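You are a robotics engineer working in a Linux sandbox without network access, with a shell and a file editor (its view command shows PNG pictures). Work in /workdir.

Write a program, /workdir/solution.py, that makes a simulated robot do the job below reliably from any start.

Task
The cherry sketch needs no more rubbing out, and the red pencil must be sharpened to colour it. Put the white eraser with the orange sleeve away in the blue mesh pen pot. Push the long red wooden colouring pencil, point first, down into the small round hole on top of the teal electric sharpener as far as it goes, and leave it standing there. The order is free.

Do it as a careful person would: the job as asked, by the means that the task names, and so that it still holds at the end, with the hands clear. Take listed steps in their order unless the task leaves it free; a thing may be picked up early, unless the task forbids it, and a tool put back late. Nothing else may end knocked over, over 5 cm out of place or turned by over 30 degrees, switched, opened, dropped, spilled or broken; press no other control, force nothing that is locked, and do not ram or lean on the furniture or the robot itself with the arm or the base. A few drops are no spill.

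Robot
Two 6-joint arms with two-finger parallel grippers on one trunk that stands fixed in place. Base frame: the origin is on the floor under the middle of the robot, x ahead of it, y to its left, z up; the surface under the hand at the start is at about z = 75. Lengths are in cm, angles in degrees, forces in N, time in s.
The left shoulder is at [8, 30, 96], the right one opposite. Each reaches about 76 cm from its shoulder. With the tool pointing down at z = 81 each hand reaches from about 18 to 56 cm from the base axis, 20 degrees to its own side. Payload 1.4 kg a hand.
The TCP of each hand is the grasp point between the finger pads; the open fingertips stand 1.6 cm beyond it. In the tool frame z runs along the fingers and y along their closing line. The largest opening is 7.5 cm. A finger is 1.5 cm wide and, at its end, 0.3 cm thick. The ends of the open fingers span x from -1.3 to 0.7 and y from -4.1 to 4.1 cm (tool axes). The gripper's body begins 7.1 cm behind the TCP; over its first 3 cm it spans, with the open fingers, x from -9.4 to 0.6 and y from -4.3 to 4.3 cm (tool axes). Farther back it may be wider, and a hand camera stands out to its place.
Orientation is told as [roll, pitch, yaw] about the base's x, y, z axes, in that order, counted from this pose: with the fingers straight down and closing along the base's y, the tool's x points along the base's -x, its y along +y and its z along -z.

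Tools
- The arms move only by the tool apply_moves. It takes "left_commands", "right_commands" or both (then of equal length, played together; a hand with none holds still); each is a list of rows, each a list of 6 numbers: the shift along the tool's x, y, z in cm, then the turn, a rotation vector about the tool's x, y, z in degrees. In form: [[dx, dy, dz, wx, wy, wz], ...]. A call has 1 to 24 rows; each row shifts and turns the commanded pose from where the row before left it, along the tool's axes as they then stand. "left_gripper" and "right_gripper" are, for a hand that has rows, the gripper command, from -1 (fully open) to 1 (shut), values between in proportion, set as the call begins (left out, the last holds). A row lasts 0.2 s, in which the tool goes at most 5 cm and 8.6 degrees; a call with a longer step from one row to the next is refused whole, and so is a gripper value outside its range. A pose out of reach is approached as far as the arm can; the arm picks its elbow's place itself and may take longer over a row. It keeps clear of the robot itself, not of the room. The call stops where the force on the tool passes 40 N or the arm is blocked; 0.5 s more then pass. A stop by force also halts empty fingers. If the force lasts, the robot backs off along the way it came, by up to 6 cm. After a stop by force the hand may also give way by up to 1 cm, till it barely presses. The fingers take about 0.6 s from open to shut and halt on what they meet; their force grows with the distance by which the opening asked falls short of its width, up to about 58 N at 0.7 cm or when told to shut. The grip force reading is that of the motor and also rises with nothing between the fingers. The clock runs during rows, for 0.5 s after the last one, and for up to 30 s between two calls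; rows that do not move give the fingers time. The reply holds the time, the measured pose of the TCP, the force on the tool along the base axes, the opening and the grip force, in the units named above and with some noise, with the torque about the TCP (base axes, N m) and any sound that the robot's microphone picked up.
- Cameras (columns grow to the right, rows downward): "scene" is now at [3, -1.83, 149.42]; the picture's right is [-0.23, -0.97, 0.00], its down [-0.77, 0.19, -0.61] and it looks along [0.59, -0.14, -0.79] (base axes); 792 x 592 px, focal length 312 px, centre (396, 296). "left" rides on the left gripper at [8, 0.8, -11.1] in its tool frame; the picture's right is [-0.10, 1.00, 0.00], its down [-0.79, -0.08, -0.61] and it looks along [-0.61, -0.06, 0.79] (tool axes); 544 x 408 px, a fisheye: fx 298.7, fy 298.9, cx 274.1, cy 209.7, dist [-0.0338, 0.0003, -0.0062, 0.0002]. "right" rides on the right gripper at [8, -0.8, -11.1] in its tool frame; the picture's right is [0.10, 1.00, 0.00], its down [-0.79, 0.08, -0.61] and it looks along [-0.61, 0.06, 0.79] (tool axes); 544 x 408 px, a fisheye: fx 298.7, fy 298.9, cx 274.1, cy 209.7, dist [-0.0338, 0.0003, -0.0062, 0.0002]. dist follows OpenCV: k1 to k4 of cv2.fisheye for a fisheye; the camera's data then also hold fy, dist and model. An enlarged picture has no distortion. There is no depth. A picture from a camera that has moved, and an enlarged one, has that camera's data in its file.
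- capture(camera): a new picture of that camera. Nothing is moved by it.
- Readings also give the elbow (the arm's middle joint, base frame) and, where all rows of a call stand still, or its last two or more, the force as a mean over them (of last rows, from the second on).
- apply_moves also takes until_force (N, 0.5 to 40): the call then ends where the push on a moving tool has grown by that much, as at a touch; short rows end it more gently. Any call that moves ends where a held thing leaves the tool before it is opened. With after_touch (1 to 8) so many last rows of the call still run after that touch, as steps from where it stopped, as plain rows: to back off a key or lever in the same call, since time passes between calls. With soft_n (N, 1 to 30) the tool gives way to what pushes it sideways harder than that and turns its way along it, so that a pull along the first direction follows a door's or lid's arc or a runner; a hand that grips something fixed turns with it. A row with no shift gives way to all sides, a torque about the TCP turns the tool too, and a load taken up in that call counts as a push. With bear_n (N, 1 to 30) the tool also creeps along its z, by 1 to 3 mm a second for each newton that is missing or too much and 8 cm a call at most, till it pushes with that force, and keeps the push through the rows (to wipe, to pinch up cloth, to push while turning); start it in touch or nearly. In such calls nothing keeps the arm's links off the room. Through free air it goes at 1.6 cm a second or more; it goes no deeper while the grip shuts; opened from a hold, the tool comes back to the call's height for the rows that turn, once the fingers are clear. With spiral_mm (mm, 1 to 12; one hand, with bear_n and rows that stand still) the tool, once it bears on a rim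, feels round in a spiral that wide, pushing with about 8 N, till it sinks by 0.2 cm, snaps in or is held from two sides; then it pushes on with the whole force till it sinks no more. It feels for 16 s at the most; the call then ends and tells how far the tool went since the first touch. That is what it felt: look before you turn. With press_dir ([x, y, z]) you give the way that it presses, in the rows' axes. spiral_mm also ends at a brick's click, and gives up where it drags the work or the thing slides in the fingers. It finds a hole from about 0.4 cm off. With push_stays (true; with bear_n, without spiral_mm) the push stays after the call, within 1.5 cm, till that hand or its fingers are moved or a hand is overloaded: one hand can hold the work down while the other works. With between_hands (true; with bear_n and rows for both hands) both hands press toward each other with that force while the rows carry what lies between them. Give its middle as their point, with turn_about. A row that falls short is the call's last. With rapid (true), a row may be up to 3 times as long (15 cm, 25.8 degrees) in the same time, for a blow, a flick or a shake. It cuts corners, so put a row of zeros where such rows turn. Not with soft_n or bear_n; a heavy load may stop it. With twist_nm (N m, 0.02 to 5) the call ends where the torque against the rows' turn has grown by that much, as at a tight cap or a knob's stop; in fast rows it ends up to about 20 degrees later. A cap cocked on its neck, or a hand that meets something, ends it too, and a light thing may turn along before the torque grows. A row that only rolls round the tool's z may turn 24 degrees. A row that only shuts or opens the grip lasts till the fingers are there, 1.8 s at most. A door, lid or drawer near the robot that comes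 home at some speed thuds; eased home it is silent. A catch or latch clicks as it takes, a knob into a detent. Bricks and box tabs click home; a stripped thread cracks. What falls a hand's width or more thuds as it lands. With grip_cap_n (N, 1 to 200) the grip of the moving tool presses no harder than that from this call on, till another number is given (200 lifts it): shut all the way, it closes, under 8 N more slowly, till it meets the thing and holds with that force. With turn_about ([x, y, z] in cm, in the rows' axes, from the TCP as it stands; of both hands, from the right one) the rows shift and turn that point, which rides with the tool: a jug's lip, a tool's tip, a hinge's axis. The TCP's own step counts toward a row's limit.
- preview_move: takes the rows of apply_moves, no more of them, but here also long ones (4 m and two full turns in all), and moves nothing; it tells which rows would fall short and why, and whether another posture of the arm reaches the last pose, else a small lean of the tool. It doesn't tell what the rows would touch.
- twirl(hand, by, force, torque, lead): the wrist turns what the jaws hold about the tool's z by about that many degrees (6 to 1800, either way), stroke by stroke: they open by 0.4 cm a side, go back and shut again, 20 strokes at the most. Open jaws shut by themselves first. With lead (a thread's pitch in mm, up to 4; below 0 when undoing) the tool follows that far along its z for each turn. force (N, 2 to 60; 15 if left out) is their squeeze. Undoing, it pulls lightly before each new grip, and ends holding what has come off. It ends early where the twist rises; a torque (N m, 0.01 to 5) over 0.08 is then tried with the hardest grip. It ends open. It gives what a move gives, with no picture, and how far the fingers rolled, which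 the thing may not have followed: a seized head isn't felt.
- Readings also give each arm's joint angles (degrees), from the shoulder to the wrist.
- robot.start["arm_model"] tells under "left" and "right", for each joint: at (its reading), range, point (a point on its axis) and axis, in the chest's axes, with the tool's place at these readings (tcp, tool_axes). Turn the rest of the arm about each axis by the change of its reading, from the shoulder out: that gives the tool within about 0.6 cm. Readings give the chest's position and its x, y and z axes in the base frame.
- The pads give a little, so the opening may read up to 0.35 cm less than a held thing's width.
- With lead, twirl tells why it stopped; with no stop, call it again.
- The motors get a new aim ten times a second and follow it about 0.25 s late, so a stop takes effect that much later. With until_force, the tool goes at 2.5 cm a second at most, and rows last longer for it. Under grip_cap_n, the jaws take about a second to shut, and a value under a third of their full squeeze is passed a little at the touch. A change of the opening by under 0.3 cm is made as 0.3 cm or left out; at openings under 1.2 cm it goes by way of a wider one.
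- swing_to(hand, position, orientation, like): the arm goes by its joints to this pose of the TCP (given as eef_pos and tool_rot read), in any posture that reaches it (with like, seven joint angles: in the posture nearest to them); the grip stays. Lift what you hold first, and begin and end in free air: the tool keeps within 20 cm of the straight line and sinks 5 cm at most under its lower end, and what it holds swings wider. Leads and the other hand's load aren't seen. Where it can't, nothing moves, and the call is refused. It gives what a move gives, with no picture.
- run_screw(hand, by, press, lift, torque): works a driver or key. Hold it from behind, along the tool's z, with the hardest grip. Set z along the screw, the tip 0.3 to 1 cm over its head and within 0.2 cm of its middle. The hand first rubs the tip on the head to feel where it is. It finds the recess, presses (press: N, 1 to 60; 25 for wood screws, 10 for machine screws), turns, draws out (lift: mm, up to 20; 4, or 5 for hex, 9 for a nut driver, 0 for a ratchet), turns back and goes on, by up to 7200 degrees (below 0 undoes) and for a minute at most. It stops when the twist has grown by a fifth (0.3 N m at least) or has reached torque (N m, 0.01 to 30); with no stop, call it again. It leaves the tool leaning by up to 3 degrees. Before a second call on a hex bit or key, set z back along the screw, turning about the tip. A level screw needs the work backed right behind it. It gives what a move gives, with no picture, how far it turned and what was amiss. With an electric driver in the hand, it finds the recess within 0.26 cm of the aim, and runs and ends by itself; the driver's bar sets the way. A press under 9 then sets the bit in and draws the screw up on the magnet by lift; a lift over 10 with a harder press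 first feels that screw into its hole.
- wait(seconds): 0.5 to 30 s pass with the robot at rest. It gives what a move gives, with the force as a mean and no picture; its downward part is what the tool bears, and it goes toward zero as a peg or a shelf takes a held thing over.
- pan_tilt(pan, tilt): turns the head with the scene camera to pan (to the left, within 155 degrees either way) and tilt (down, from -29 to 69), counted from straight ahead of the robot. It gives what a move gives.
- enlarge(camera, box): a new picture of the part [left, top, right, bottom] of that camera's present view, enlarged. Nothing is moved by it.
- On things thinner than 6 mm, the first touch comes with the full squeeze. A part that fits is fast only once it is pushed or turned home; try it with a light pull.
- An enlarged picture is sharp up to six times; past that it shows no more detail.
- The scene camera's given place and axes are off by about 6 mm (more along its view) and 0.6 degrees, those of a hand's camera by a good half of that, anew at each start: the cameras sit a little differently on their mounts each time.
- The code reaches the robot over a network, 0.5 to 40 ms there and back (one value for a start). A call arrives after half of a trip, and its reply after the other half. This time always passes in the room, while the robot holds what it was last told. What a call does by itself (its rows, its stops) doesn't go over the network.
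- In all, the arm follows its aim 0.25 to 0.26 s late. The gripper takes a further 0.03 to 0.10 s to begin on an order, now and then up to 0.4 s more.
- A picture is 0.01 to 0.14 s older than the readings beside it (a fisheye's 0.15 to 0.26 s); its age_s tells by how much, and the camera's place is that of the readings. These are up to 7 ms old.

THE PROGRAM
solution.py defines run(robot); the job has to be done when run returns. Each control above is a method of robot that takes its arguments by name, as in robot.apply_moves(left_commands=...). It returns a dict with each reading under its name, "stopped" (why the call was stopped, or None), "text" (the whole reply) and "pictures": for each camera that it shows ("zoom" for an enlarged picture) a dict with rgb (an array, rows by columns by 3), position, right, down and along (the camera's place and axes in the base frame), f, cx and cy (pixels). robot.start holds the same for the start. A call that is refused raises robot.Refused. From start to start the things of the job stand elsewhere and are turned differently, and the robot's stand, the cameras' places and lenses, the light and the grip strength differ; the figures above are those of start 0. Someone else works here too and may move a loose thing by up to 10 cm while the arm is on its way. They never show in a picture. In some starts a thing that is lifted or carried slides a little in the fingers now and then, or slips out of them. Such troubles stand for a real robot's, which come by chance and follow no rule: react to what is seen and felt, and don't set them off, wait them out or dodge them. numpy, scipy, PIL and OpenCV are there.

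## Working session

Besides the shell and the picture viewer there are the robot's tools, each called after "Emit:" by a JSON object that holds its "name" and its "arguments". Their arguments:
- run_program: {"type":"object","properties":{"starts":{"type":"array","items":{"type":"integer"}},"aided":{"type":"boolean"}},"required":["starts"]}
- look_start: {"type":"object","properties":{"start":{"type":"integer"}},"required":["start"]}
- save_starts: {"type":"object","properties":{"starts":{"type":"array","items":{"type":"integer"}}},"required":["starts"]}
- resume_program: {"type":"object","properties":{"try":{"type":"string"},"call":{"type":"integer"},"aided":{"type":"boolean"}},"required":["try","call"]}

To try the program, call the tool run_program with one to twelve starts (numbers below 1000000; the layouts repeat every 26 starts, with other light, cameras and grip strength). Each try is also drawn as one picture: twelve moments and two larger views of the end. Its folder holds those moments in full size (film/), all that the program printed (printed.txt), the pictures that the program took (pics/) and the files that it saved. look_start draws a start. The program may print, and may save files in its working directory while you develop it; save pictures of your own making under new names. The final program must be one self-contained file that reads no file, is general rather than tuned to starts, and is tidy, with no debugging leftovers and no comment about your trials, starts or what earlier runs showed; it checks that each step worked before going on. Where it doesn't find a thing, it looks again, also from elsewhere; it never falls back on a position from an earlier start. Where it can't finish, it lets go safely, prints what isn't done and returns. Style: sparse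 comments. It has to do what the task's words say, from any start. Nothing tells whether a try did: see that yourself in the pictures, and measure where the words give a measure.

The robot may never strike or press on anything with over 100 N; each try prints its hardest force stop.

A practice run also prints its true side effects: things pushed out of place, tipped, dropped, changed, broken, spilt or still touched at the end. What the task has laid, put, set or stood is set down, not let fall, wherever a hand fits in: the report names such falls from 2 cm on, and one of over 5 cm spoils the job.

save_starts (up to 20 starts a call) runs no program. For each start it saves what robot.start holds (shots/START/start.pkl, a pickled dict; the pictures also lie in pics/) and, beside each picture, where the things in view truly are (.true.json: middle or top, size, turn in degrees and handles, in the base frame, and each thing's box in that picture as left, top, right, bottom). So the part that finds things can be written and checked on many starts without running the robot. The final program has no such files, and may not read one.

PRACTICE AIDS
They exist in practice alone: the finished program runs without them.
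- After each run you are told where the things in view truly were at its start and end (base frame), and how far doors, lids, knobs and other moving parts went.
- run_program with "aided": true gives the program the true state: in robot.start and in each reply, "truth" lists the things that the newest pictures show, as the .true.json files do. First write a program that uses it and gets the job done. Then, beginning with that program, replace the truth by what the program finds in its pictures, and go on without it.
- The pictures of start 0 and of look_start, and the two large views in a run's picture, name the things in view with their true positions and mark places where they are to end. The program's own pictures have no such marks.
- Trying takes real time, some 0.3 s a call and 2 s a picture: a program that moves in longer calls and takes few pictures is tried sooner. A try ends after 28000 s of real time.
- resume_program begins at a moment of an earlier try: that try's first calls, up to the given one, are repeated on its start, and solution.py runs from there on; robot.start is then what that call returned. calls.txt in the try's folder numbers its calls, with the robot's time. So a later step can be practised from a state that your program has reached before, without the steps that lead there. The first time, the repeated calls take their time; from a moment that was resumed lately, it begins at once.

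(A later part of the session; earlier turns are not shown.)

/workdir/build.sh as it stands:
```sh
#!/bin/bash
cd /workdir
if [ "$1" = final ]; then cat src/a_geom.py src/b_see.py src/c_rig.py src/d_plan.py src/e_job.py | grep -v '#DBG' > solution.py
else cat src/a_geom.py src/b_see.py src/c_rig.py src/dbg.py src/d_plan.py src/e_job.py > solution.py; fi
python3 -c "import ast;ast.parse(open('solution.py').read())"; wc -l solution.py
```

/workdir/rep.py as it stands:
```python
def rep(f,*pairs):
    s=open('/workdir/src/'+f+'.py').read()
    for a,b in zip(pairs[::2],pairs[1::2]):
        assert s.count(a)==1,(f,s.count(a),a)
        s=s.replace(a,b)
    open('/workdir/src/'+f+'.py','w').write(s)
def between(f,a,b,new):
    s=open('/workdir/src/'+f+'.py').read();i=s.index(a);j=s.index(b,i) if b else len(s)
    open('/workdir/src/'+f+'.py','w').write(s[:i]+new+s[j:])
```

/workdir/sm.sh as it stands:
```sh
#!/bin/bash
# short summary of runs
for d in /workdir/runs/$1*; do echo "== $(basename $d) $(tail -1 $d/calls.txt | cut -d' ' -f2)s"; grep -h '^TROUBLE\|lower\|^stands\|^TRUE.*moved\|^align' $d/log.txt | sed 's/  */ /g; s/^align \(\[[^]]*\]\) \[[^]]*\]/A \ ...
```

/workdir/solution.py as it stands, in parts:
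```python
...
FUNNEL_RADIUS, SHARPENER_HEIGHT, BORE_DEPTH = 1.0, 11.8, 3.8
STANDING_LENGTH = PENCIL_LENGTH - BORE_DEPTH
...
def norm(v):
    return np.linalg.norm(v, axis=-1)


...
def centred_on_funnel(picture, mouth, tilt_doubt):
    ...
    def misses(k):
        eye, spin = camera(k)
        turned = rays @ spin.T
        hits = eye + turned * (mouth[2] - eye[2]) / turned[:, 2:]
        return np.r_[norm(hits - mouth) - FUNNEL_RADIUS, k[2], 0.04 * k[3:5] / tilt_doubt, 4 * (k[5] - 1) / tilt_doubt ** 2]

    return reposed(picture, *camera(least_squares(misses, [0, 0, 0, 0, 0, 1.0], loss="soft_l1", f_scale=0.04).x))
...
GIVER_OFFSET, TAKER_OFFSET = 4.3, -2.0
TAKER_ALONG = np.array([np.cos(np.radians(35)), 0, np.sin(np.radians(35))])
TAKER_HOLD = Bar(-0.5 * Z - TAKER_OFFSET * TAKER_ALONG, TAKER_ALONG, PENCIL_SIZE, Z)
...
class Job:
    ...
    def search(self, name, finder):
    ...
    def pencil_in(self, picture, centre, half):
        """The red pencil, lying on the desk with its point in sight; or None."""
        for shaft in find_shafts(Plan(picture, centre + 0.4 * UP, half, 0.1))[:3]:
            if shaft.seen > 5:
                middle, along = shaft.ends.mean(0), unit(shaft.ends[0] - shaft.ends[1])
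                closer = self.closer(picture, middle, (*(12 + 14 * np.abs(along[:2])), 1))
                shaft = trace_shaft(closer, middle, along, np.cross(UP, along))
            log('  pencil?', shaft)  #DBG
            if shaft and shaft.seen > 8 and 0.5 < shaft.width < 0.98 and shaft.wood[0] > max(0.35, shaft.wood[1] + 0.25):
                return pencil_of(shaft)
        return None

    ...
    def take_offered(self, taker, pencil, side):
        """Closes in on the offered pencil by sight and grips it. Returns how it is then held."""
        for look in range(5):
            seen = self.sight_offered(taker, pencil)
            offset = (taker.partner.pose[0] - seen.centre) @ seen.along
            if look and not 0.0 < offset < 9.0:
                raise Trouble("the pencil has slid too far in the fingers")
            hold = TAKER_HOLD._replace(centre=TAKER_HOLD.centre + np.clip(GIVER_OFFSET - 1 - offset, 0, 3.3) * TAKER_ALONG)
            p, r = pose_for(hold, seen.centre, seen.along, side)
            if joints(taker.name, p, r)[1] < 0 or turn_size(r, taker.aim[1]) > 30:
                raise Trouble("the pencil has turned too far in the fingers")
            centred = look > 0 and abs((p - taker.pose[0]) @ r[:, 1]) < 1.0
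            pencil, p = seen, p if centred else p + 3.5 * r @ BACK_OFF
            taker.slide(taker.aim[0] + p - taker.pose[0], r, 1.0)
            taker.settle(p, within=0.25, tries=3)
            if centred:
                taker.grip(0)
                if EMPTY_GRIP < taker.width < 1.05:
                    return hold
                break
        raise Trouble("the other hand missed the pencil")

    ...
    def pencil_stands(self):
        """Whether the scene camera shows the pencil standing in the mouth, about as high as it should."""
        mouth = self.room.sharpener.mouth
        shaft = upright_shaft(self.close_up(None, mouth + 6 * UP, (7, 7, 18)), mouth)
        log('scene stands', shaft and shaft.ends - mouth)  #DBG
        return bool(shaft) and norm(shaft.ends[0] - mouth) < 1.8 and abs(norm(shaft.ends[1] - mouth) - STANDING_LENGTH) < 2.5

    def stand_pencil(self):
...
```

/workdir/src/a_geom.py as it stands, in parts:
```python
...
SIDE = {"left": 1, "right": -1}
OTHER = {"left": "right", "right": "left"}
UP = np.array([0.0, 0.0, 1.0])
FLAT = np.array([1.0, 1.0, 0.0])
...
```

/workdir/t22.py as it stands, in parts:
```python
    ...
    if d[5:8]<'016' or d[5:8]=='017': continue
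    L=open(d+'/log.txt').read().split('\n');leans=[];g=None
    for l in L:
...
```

Emit:
{"name": "run_program", "arguments": {"starts": [62,64,66,67,52,54,81,98], "aided": true}}

```text
start 62: the program ran to its end; ended at 188 s after 127 calls; force stops 0; side effects: none; picture: runs/021_start62/film.png
truly, at the start (base frame, cm): eraser middle [61.3, -25.2, 75.6], turned -158.0 degrees; pen pot middle [43.2, -30.6, 79.9], turned -16.0 degrees; blunt colouring pencil middle [48.4, -2.0, 75.4], turned -90.0 degrees; sharpener's mouth top [51.3, 11.8, 83.0], turned 170.0 degrees; shavings tray middle [51.5, 13.1, 77.7], turned 170.0 degrees; electric pencil sharpener middle [51.0, 10.0, 80.9], turned 170.0 degrees; felt pen cap middle [66.1, -25.1, 75.6], turned -3.0 degrees; wine felt pen cap middle [67.5, -25.3, 75.6], turned 87.0 degrees; felt pen middle [66.4, -19.4, 75.6], turned -3.0 degrees; felt pen cap middle [68.9, -25.2, 75.6], turned -3.0 degrees; wine felt pen middle [67.8, -19.5, 75.6], turned 87.0 degrees; felt pen cap middle [70.2, -25.1, 75.6], turned -3.0 degrees; felt pen middle [69.2, -19.4, 75.6], turned -3.0 degrees; felt pen cap middle [71.8, -25.3, 75.6], turned -3.0 degrees; felt pen middle [70.6, -19.4, 75.6], turned -3.0 degrees; lime felt pen cap middle [73.1, -25.4, 75.6], turned -4.0 degrees
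truly, at the end (base frame, cm): eraser middle [49.3, -27.2, 76.0], turned 177.0 degrees; pen pot middle [50.2, -27.3, 79.9], turned -17.0 degrees; blunt colouring pencil middle [51.6, 11.3, 91.6], turned -65.0 degrees; sharpener's mouth top [51.3, 11.8, 83.0], turned 170.0 degrees; felt pen cap middle [66.1, -25.1, 75.6], turned -3.0 degrees; shavings tray middle [51.6, 13.1, 77.7], turned 170.0 degrees; wine felt pen cap middle [67.5, -25.3, 75.6], turned 87.0 degrees; electric pencil sharpener middle [51.0, 10.0, 80.9], turned 170.0 degrees; felt pen cap middle [68.9, -25.2, 75.6], turned -3.0 degrees; felt pen cap middle [70.2, -25.1, 75.6], turned -3.0 degrees; felt pen cap middle [71.8, -25.3, 75.6], turned -3.0 degrees; felt pen middle [66.4, -19.4, 75.6], turned -3.0 degrees; begun strawberry drawing middle [77.1, -42.6, 75.0], its own corners [[67.0, -27.5, 75.0], [66.3, -57.1, 75.0], [87.2, -57.7, 75.0], [88.0, -28.0, 75.0]], 100% lying open
truly, parts that move: left table drawer slides from 0 (shut) to 320 (open) mm: 0 at the start, 0 to 0 on the way, 0 at the end
Starting over: the pen pot or the sharpener has been moved
Done.

start 64: the program ran to its end; ended at 168 s after 112 calls; force stops 0; side effects: none; picture: runs/021_start64/film.png
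truly, at the start (base frame, cm): eraser middle [50.3, -17.5, 75.6], turned -98.0 degrees; pen pot middle [50.1, -33.9, 79.9], turned 98.0 degrees; blunt colouring pencil middle [53.4, 3.0, 75.4], turned -90.0 degrees; sharpener's mouth top [59.0, 20.5, 83.0], turned -179.0 degrees; shavings tray middle [58.9, 21.8, 77.7], turned -179.0 degrees; electric pencil sharpener middle [59.0, 18.7, 80.9], turned -179.0 degrees; felt pen cap middle [71.1, -20.1, 75.6], turned -3.0 degrees; wine felt pen cap middle [72.5, -20.3, 75.6], turned 87.0 degrees; felt pen cap middle [73.9, -20.2, 75.6], turned -3.0 degrees; felt pen middle [71.4, -14.4, 75.6], turned -3.0 degrees; felt pen cap middle [75.2, -20.1, 75.6], turned -3.0 degrees; wine felt pen middle [72.8, -14.5, 75.6], turned 87.0 degrees; felt pen cap middle [76.8, -20.3, 75.6], turned -3.0 degrees; felt pen middle [74.2, -14.4, 75.6], turned -3.0 degrees; lime felt pen cap middle [78.1, -20.4, 75.6], turned -4.0 degrees; felt pen middle [75.6, -14.4, 75.6], turned -3.0 degrees
truly, at the end (base frame, cm): eraser middle [48.6, -41.9, 76.0], turned 157.0 degrees; pen pot middle [49.2, -42.1, 79.9], turned 98.0 degrees; blunt colouring pencil middle [58.5, 20.8, 91.6], turned -32.0 degrees; sharpener's mouth top [59.0, 20.5, 83.0], turned -179.0 degrees; electric pencil sharpener middle [59.0, 18.7, 80.9], turned -179.0 degrees
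truly, parts that move: left table drawer slides from 0 (shut) to 320 (open) mm: 0 at the start, 0 to 0 on the way, 0 at the end; right table drawer slides from 0 (shut) to 320 (open) mm: 0 at the start, 0 to 0 on the way, 0 at the end
Done.

start 66: the program ran to its end; ended at 176 s after 111 calls; force stops 0; side effects: none; picture: runs/021_start66/film.png
truly, at the start (base frame, cm): eraser middle [54.2, -7.4, 75.6], turned -22.0 degrees; pen pot middle [47.0, -25.8, 79.9], turned -112.0 degrees; blunt colouring pencil middle [53.4, 3.0, 75.4], turned -90.0 degrees; sharpener's mouth top [51.0, 20.6, 83.0], turned 32.0 degrees; electric pencil sharpener middle [50.1, 22.1, 80.9], turned 32.0 degrees; shavings tray middle [51.7, 19.5, 77.7], turned 32.0 degrees; felt pen cap middle [71.1, -20.1, 75.6], turned -3.0 degrees; wine felt pen cap middle [72.5, -20.3, 75.6], turned 87.0 degrees; felt pen cap middle [73.9, -20.2, 75.6], turned -3.0 degrees; felt pen middle [71.4, -14.4, 75.6], turned -3.0 degrees; felt pen cap middle [75.2, -20.1, 75.6], turned -3.0 degrees; wine felt pen middle [72.8, -14.5, 75.6], turned 87.0 degrees; felt pen cap middle [76.8, -20.3, 75.6], turned -3.0 degrees; felt pen middle [74.2, -14.4, 75.6], turned -3.0 degrees; pencil sketch of cherries middle [78.5, 23.5, 75.0], its own corners [[67.5, 30.1, 75.0], [68.5, 15.4, 75.0], [89.5, 16.9, 75.0], [88.5, 31.6, 75.0]], 100% lying open; lime felt pen cap middle [78.1, -20.4, 75.6], turned -4.0 degrees
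truly, at the end (base frame, cm): eraser middle [46.5, -25.8, 76.0], turned 10.0 degrees; pen pot middle [47.0, -25.8, 79.9], turned -112.0 degrees; blunt colouring pencil middle [51.3, 20.4, 91.7], turned -55.0 degrees; sharpener's mouth top [51.1, 20.4, 83.0], turned 34.0 degrees; electric pencil sharpener middle [50.1, 21.9, 80.9], turned 34.0 degrees; shavings tray middle [51.8, 19.3, 77.7], turned 34.0 degrees
truly, parts that move: left table drawer slides from 0 (shut) to 320 (open) mm: 0 at the start, 0 to 0 on the way, 0 at the end
Done.

start 67: the program ran to its end; ended at 180 s after 126 calls; force stops 0; side effects: none; picture: runs/021_start67/film.png
truly, at the start (base frame, cm): eraser middle [51.5, -0.1, 75.6], turned -128.0 degrees; pen pot middle [48.1, -27.8, 79.9], turned -82.0 degrees; blunt colouring pencil middle [53.4, 8.0, 75.4], turned -90.0 degrees; sharpener's mouth top [59.0, 28.2, 83.0], turned -22.0 degrees; electric pencil sharpener middle [59.7, 29.9, 80.9], turned -22.0 degrees; shavings tray middle [58.5, 27.0, 77.7], turned -22.0 degrees; felt pen cap middle [71.1, -15.1, 75.6], turned -3.0 degrees; wine felt pen cap middle [72.5, -15.3, 75.6], turned 87.0 degrees; felt pen cap middle [73.9, -15.2, 75.6], turned -3.0 degrees; felt pen cap middle [75.2, -15.1, 75.6], turned -3.0 degrees; felt pen middle [71.4, -9.4, 75.6], turned -3.0 degrees; pencil sketch of cherries middle [78.5, 28.5, 75.0], its own corners [[67.5, 35.1, 75.0], [68.5, 20.4, 75.0], [89.5, 21.9, 75.0], [88.5, 36.6, 75.0]], 100% lying open; wine felt pen middle [72.8, -9.5, 75.6], turned 87.0 degrees; left table drawer middle [63.7, 5.0, 65.5], slid to 0.0 (shut 0.0, open 32.0); felt pen cap middle [76.8, -15.3, 75.6], turned -3.0 degrees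; felt pen middle [74.2, -9.4, 75.6], turned -3.0 degrees
truly, at the end (base frame, cm): eraser middle [47.1, -28.0, 76.0], turned 177.0 degrees; pen pot middle [48.0, -27.9, 79.9], turned -84.0 degrees; blunt colouring pencil middle [59.6, 28.2, 91.6], turned -22.0 degrees; sharpener's mouth top [59.0, 28.2, 83.0], turned -22.0 degrees; electric pencil sharpener middle [59.7, 29.9, 80.9], turned -22.0 degrees; shavings tray middle [58.5, 27.0, 77.7], turned -22.0 degrees; right table drawer middle [63.7, -65.0, 65.5], slid to 0.0 (shut 0.0, open 32.0)
truly, parts that move: left table drawer slides from 0 (shut) to 320 (open) mm: 0 at the start, 0 to 0 on the way, 0 at the end; right table drawer slides from 0 (shut) to 320 (open) mm: 0 at the start, 0 to 0 on the way, 0 at the end
Done.

start 52: the program ran to its end; ended at 239 s after 165 calls; force stops 0; side effects: none; picture: runs/021_start52/film.png
truly, at the start (base frame, cm): eraser middle [42.8, -6.6, 75.6], turned -176.0 degrees; pen pot middle [40.7, -21.3, 79.9], turned 81.0 degrees; blunt colouring pencil middle [48.4, 3.0, 75.4], turned -90.0 degrees; sharpener's mouth top [55.4, 16.0, 83.0], turned 149.0 degrees; electric pencil sharpener middle [54.5, 14.5, 80.9], turned 149.0 degrees; felt pen cap middle [66.1, -20.1, 75.6], turned -3.0 degrees; wine felt pen cap middle [67.5, -20.3, 75.6], turned 87.0 degrees; felt pen cap middle [68.9, -20.2, 75.6], turned -3.0 degrees; felt pen middle [66.4, -14.4, 75.6], turned -3.0 degrees; felt pen cap middle [70.2, -20.1, 75.6], turned -3.0 degrees; wine felt pen middle [67.8, -14.5, 75.6], turned 87.0 degrees; felt pen cap middle [71.8, -20.3, 75.6], turned -3.0 degrees; felt pen middle [69.2, -14.4, 75.6], turned -3.0 degrees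; pencil sketch of cherries middle [73.5, 23.5, 75.0], its own corners [[62.5, 30.1, 75.0], [63.5, 15.4, 75.0], [84.5, 16.9, 75.0], [83.5, 31.6, 75.0]], 100% lying open; lime felt pen cap middle [73.1, -20.4, 75.6], turned -4.0 degrees; felt pen middle [70.6, -14.4, 75.6], turned -3.0 degrees
truly, at the end (base frame, cm): eraser middle [40.0, -21.7, 76.0], turned -173.0 degrees; pen pot middle [40.6, -21.5, 79.9], turned 81.0 degrees; blunt colouring pencil middle [55.7, 16.1, 91.7], turned -49.0 degrees; sharpener's mouth top [55.4, 16.0, 83.0], turned 149.0 degrees; shavings tray middle [56.1, 17.2, 77.7], turned 149.0 degrees; electric pencil sharpener middle [54.5, 14.5, 80.9], turned 149.0 degrees; right table drawer middle [58.7, -70.0, 65.5], slid to 0.0 (shut 0.0, open 32.0); felt pen cap middle [66.1, -20.1, 75.6], turned -3.0 degrees; wine felt pen cap middle [67.5, -20.3, 75.6], turned 87.0 degrees
truly, parts that move: right table drawer slides from 0 (shut) to 320 (open) mm: 0 at the start, 0 to 0 on the way, 0 at the end; left table drawer slides from 0 (shut) to 320 (open) mm: 0 at the start, 0 to 0 on the way, 0 at the end
Done.

start 54: the program ran to its end; ended at 172 s after 109 calls; force stops 0; side effects: none; picture: runs/021_start54/film.png
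truly, at the start (base frame, cm): eraser middle [53.9, -9.8, 75.6], turned -139.0 degrees; pen pot middle [48.3, -26.3, 79.9], turned 13.0 degrees; blunt colouring pencil middle [53.4, 3.0, 75.4], turned -90.0 degrees; sharpener's mouth top [53.5, 15.4, 83.0], turned -151.0 degrees; shavings tray middle [52.9, 16.5, 77.7], turned -151.0 degrees; electric pencil sharpener middle [54.4, 13.8, 80.9], turned -151.0 degrees; felt pen cap middle [71.1, -20.1, 75.6], turned -3.0 degrees; wine felt pen cap middle [72.5, -20.3, 75.6], turned 87.0 degrees; felt pen cap middle [73.9, -20.2, 75.6], turned -3.0 degrees; felt pen middle [71.4, -14.4, 75.6], turned -3.0 degrees; felt pen cap middle [75.2, -20.1, 75.6], turned -3.0 degrees; wine felt pen middle [72.8, -14.5, 75.6], turned 87.0 degrees; felt pen cap middle [76.8, -20.3, 75.6], turned -3.0 degrees; felt pen middle [74.2, -14.4, 75.6], turned -3.0 degrees; pencil sketch of cherries middle [78.5, 23.5, 75.0], its own corners [[67.5, 30.1, 75.0], [68.5, 15.4, 75.0], [89.5, 16.9, 75.0], [88.5, 31.6, 75.0]], 100% lying open; lime felt pen cap middle [78.1, -20.4, 75.6], turned -4.0 degrees
truly, at the end (base frame, cm): eraser middle [47.7, -26.3, 76.0], turned -168.0 degrees; pen pot middle [48.2, -26.2, 79.9], turned 14.0 degrees; blunt colouring pencil middle [54.0, 15.2, 91.6], turned -63.0 degrees; sharpener's mouth top [53.6, 15.4, 83.0], turned -151.0 degrees; shavings tray middle [52.9, 16.5, 77.7], turned -151.0 degrees; electric pencil sharpener middle [54.4, 13.8, 80.9], turned -151.0 degrees
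truly, parts that move: left table drawer slides from 0 (shut) to 320 (open) mm: 0 at the start, 0 to 0 on the way, 0 at the end
Done.

start 81: the program ran to its end; ended at 165 s after 113 calls; force stops 0; side effects: none; picture: runs/021_start81/film.png
truly, at the start (base frame, cm): eraser middle [58.2, -17.5, 75.6], turned 179.0 degrees; pen pot middle [52.3, -27.9, 79.9], turned -1.0 degrees; blunt colouring pencil middle [48.4, -2.0, 75.4], turned -90.0 degrees; sharpener's mouth top [45.8, 8.4, 83.0], turned -51.0 degrees; electric pencil sharpener middle [47.2, 9.5, 80.9], turned -51.0 degrees; shavings tray middle [44.8, 7.5, 77.7], turned -51.0 degrees; felt pen cap middle [66.1, -25.1, 75.6], turned -3.0 degrees; wine felt pen cap middle [67.5, -25.3, 75.6], turned 87.0 degrees; felt pen middle [66.4, -19.4, 75.6], turned -3.0 degrees; felt pen cap middle [68.9, -25.2, 75.6], turned -3.0 degrees; wine felt pen middle [67.8, -19.5, 75.6], turned 87.0 degrees; felt pen cap middle [70.2, -25.1, 75.6], turned -3.0 degrees; felt pen middle [69.2, -19.4, 75.6], turned -3.0 degrees; felt pen cap middle [71.8, -25.3, 75.6], turned -3.0 degrees; felt pen middle [70.6, -19.4, 75.6], turned -3.0 degrees; lime felt pen cap middle [73.1, -25.4, 75.6], turned -4.0 degrees
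truly, at the end (base frame, cm): eraser middle [51.4, -27.8, 76.0], turned -171.0 degrees; pen pot middle [52.2, -27.8, 79.9], turned 0.0 degrees; blunt colouring pencil middle [45.5, 8.8, 91.6], turned -58.0 degrees; sharpener's mouth top [45.8, 8.3, 83.0], turned -51.0 degrees; electric pencil sharpener middle [47.2, 9.5, 80.9], turned -51.0 degrees; felt pen cap middle [66.1, -25.1, 75.6], turned -3.0 degrees; wine felt pen cap middle [67.5, -25.3, 75.6], turned 87.0 degrees; pencil shaving middle [42.9, 8.3, 76.4], turned -51.0 degrees; shavings tray middle [44.8, 7.5, 77.7], turned -51.0 degrees; felt pen cap middle [68.9, -25.2, 75.6], turned -3.0 degrees; pencil shaving middle [44.3, 6.5, 76.4], turned 19.0 degrees; felt pen cap middle [70.2, -25.1, 75.6], turned -3.0 degrees
truly, parts that move: left table drawer slides from 0 (shut) to 320 (open) mm: 0 at the start, 0 to 0 on the way, 0 at the end
Done.

start 98: the program ran to its end; ended at 206 s after 135 calls; force stops 0; side effects: none; picture: runs/021_start98/film.png
truly, at the start (base frame, cm): eraser middle [62.9, -13.5, 75.6], turned 136.0 degrees; pen pot middle [50.1, -32.4, 79.9], turned -150.0 degrees; blunt colouring pencil middle [53.4, 3.0, 75.4], turned -90.0 degrees; sharpener's mouth top [56.8, 15.3, 83.0], turned -121.0 degrees; shavings tray middle [55.6, 16.0, 77.7], turned -121.0 degrees; electric pencil sharpener middle [58.3, 14.4, 80.9], turned -121.0 degrees; felt pen cap middle [71.1, -20.1, 75.6], turned -3.0 degrees; wine felt pen cap middle [72.5, -20.3, 75.6], turned 87.0 degrees; felt pen cap middle [73.9, -20.2, 75.6], turned -3.0 degrees; felt pen middle [71.4, -14.4, 75.6], turned -3.0 degrees; felt pen cap middle [75.2, -20.1, 75.6], turned -3.0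 degrees; wine felt pen middle [72.8, -14.5, 75.6], turned 87.0 degrees; felt pen cap middle [76.8, -20.3, 75.6], turned -3.0 degrees; felt pen middle [74.2, -14.4, 75.6], turned -3.0 degrees; lime felt pen cap middle [78.1, -20.4, 75.6], turned -4.0 degrees; felt pen middle [75.6, -14.4, 75.6], turned -3.0 degrees
truly, at the end (base frame, cm): eraser middle [54.5, -33.9, 76.0], turned -171.0 degrees; pen pot middle [55.1, -34.0, 79.9], turned -150.0 degrees; blunt colouring pencil middle [57.1, 15.5, 91.6], turned -58.0 degrees; sharpener's mouth top [56.8, 15.3, 83.0], turned -121.0 degrees; pencil shaving middle [55.8, 18.1, 76.4], turned -121.0 degrees; shavings tray middle [55.7, 16.0, 77.7], turned -121.0 degrees; electric pencil sharpener middle [58.3, 14.4, 80.9], turned -121.0 degrees
truly, parts that move: left table drawer slides from 0 (shut) to 320 (open) mm: 0 at the start, 0 to 0 on the way, 0 at the end
Starting over: the eraser may have been moved
Done.
```

```bash
cd /workdir && ./sm.sh 021 700; awk 'length>120{print FILENAME": "FNR": "length}' src/[a-e]_*.py; python3 -m pyflakes solution.py 2>&1 | head
```

```text
== 021_start52 239.3s
 off -0.21;TRUE eraser [42.90 -7.20 75.60] 0 moved 0.6 43.70;TRUE eraser [40.10 -21.60 76.00] 0 moved 5.8 60.20; off -0.39;TRUE blunt co [48.80 1.80 75.40] 91 moved 1.3 130.40;A [-0.17 -1.62 3.31] 2.41;A [-0.10 -0.01 0.88] 2.35; off -0.34;stands [0.64 0.24 13.45] 0.17;

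== 021_start54 172.4s
 off 0.15;TRUE eraser [53.10 -8.60 75.60] 0 moved 1.4 40.50;TRUE eraser [47.80 -26.30 76.00] 0 moved 5.7 55.90; off 0.33;TRUE blunt co [53.50 3.30 75.40] 90 moved 0.3 86.60;A [-0.11 0.11 2.48] 4.34;A [0.10 0.21 0.77] 0.55; off 1.48;stands [1.10 -0.27 13.41] 0.16;

== 021_start62 188.4s
TRUE pen pot [50.20 -27.30 79.90] 0 moved 7.7 17.30;TROUBLE the pen pot or the sharpener has been moved; off 0.35;TRUE eraser [61.60 -25.30 75.60] 1 moved 0.3 54.40;TRUE eraser [49.30 -27.20 76.00] 0 moved 5.9 69.80; off 0.25;A [-0.25 0.56 3.35] 7.42;A [0.29 0.19 1.44] 2.01;A [0.07 0.02 1.00] 1.82; off 1.42;stands [0.64 -1.11 13.31] 0.07;

== 021_start64 168.3s
TRUE pen pot [49.20 -42.10 79.90] 0 moved 8.2 22.40; off -0.16;TRUE eraser [49.60 -17.40 75.60] 1 moved 0.7 43.90;TRUE eraser [48.60 -41.90 76.00] 0 moved 6.6 63.80; off 0.18;TRUE blunt co [53.50 3.40 75.40] 90 moved 0.4 92.50;A [-0.80 -0.15 3.64] 2.26;A [0.15 0.03 0.91] 1.87;TRUE electric [59.30 18.70 81.10] 3 moved 0.4 142.90;TRUE electric [59.10 18.70 80.90] 1 moved 0.3 143.80; off 1.74;TRUE blunt co [58.50 20.80 91.60] 174 moved 0.4 153.10;stands [-1.18 0.90 13.77] 0.55;

== 021_start66 176.3s
 off 0.10;TRUE eraser [54.30 -7.00 75.60] 1 moved 0.4 40.40;TRUE eraser [46.50 -25.90 76.00] 0 moved 6.0 55.40; off 0.20;A [1.18 -0.34 2.30] 1.16;A [-0.18 -0.06 0.88] 0.96; off 1.49;stands [0.53 0.03 13.43] 0.14;

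== 021_start67 180.0s
 off 0.54;TRUE eraser [47.20 -27.90 76.00] 0 moved 5.9 62.80; off 0.81; off 0.03;TRUE blunt co [53.50 8.40 75.40] 90 moved 0.4 106.60;A [-0.09 0.78 3.62] 0.86;A [0.20 0.19 1.30] 0.99; off 2.94;stands [1.40 -0.04 12.83] -0.39;

== 021_start81 164.6s
 off -0.13;TRUE eraser [51.40 -27.90 76.00] 0 moved 5.7 57.60; off 0.06;TRUE blunt co [48.50 -1.60 75.40] 90 moved 0.4 88.00;A [-0.83 -1.23 3.43] 2.68;A [0.08 0.07 1.02] 0.39;TRUE electric [47.30 9.40 81.00] 2 moved 0.3 138.70; off 1.69;TRUE blunt co [45.50 8.80 91.60] 175 moved 0.6 147.30;stands [-0.44 1.19 13.31] 0.07;

== 021_start98 205.8s
TRUE pen pot [55.10 -34.00 79.90] 0 moved 5.2 19.40;TROUBLE the eraser may have been moved; off 0.60; off 0.43;TRUE eraser [63.20 -13.10 75.90] 12 moved 0.6 62.10;TRUE eraser [54.50 -33.90 76.00] 0 moved 6.2 79.80; off 0.78; off -0.01;TRUE blunt co [53.50 3.80 75.40] 90 moved 0.8 117.50;A [-0.53 0.14 4.44] 2.98;A [0.18 0.08 1.16] 1.50; off 1.49;TRUE blunt co [57.10 15.50 91.60] 177 moved 0.3 190.10;stands [0.69 0.17 13.31] 0.03;

src/b_see.py: 434: 124
src/e_job.py: 116: 121
src/e_job.py: 240: 137
src/e_job.py: 358: 123
src/e_job.py: 463: 125
python3.13: No module named pyflakes
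```

```bash
cd /workdir && python3 - <<'E'
from rep import *
rep('b_see',"""        return np.r_[norm(hits - mouth) - FUNNEL_RADIUS, k[2], 0.04 * k[3:5] / tilt_doubt, 4 * (k[5] - 1) / tilt_doubt ** 2]
""","""        unlikely = [k[2], *(0.04 * k[3:5] / tilt_doubt), 4 * (k[5] - 1) / tilt_doubt ** 2]
        return np.r_[norm(hits - mouth) - FUNNEL_RADIUS, unlikely]
""")
rep('e_job',"""            if shaft and shaft.seen > 8 and 0.5 < shaft.width < 0.98 and shaft.wood[0] > max(0.35, shaft.wood[1] + 0.25):
""","""            pointed = shaft and shaft.wood[0] > max(0.35, shaft.wood[1] + 0.25)
            if pointed and shaft.seen > 8 and 0.5 < shaft.width < 0.98:
""",
"""            hold = TAKER_HOLD._replace(centre=TAKER_HOLD.centre + np.clip(GIVER_OFFSET - 1 - offset, 0, 3.3) * TAKER_ALONG)
""","""            nearer_end = np.clip(GIVER_OFFSET - 1 - offset, 0, 3.3)
            hold = TAKER_HOLD._replace(centre=TAKER_HOLD.centre + nearer_end * TAKER_ALONG)
""",
"""        return bool(shaft) and norm(shaft.ends[0] - mouth) < 1.8 and abs(norm(shaft.ends[1] - mouth) - STANDING_LENGTH) < 2.5
""","""        if shaft is None:
            return False
        low, high = norm(shaft.ends - mouth)
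        return low < 1.8 and abs(high - STANDING_LENGTH) < 2.5
""")
E
./build.sh final; awk 'length>120{print FILENAME": "FNR": "length}' solution.py
cat > unused.py <<'E'
import ast,re,collections
s=open('/workdir/solution.py').read();t=ast.parse(s)
loads=collections.Counter()
for n in ast.walk(t):
    if isinstance(n,ast.Name) and isinstance(n.ctx,ast.Load): loads[n.id]+=1
    if isinstance(n,ast.Attribute) and isinstance(n.ctx,ast.Load): loads[n.attr]+=1
for n in ast.walk(t):
    if isinstance(n,(ast.FunctionDef,ast.ClassDef)) and not loads[n.name] and n.name not in('__init__','run'): print('def',n.name)
    if isinstance(n,ast.Attribute) and isinstance(n.ctx,ast.Store) and not loads[n.attr]: print('attr',n.attr,n.lineno)
    if isinstance(n,(ast.Import,ast.ImportFrom)):
        for a in n.names:
            if not loads[a.asname or a.name]: print('import',a.name)
for n in t.body:
    if isinstance(n,ast.Assign):
        for m in ast.walk(n):
            if isinstance(m,ast.Name) and isinstance(m.ctx,ast.Store) and not loads[m.id]: print('global',m.id)
for f in ast.walk(t):
    if isinstance(f,ast.FunctionDef):
        l={m.id for m in ast.walk(f) if isinstance(m,ast.Name) and isinstance(m.ctx,ast.Load)}
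        st={m.id for m in ast.walk(f) if isinstance(m,ast.Name) and isinstance(m.ctx,ast.Store)}|{a.arg for a in f.args.args}
        u=st-l-{'_','self'}
        if u: print('local',f.name,u)
print([ (i+1,l) for i,l in enumerate(s.split('\n')) if re.search(r'\blog\(|trace\(|truth|DBG',l)])
E
python3 unused.py
```

```text
1674 solution.py
global OTHER
[(369, '    light = np.log(cv2.GaussianBlur(mount["rgb"].max(-1).astype(np.float32), (0, 0), 0.8) + 20)'), (481, '        kept = sorted((k for k in range(1, count) if 2 < areas[k] < 60), key=lambda k: abs(np.log(areas[k] / 10)))'), (552, '    layers = np.dstack([np.log(cv2.GaussianBlur(picture["rgb"].astype(np.float32), (0, 0), 1.5) + 20),')]
```

```bash
cd /workdir && python3 - <<'E'
from rep import *
rep('a_geom','''OTHER = {"left": "right", "right": "left"}\n''','')
E
./build.sh; grep -l 'TRUE pen pot.*moved [3-9]' runs/*/log.txt | sed 's/.*start//; s/\/log.txt//' | sort -n | uniq | awk '{printf "%s(L%d) ", $1, $1%26}'
```

```text
1722 solution.py
44(L18) 46(L20) 55(L3) 58(L6) 61(L9) 62(L10) 64(L12) 98(L20) 
```

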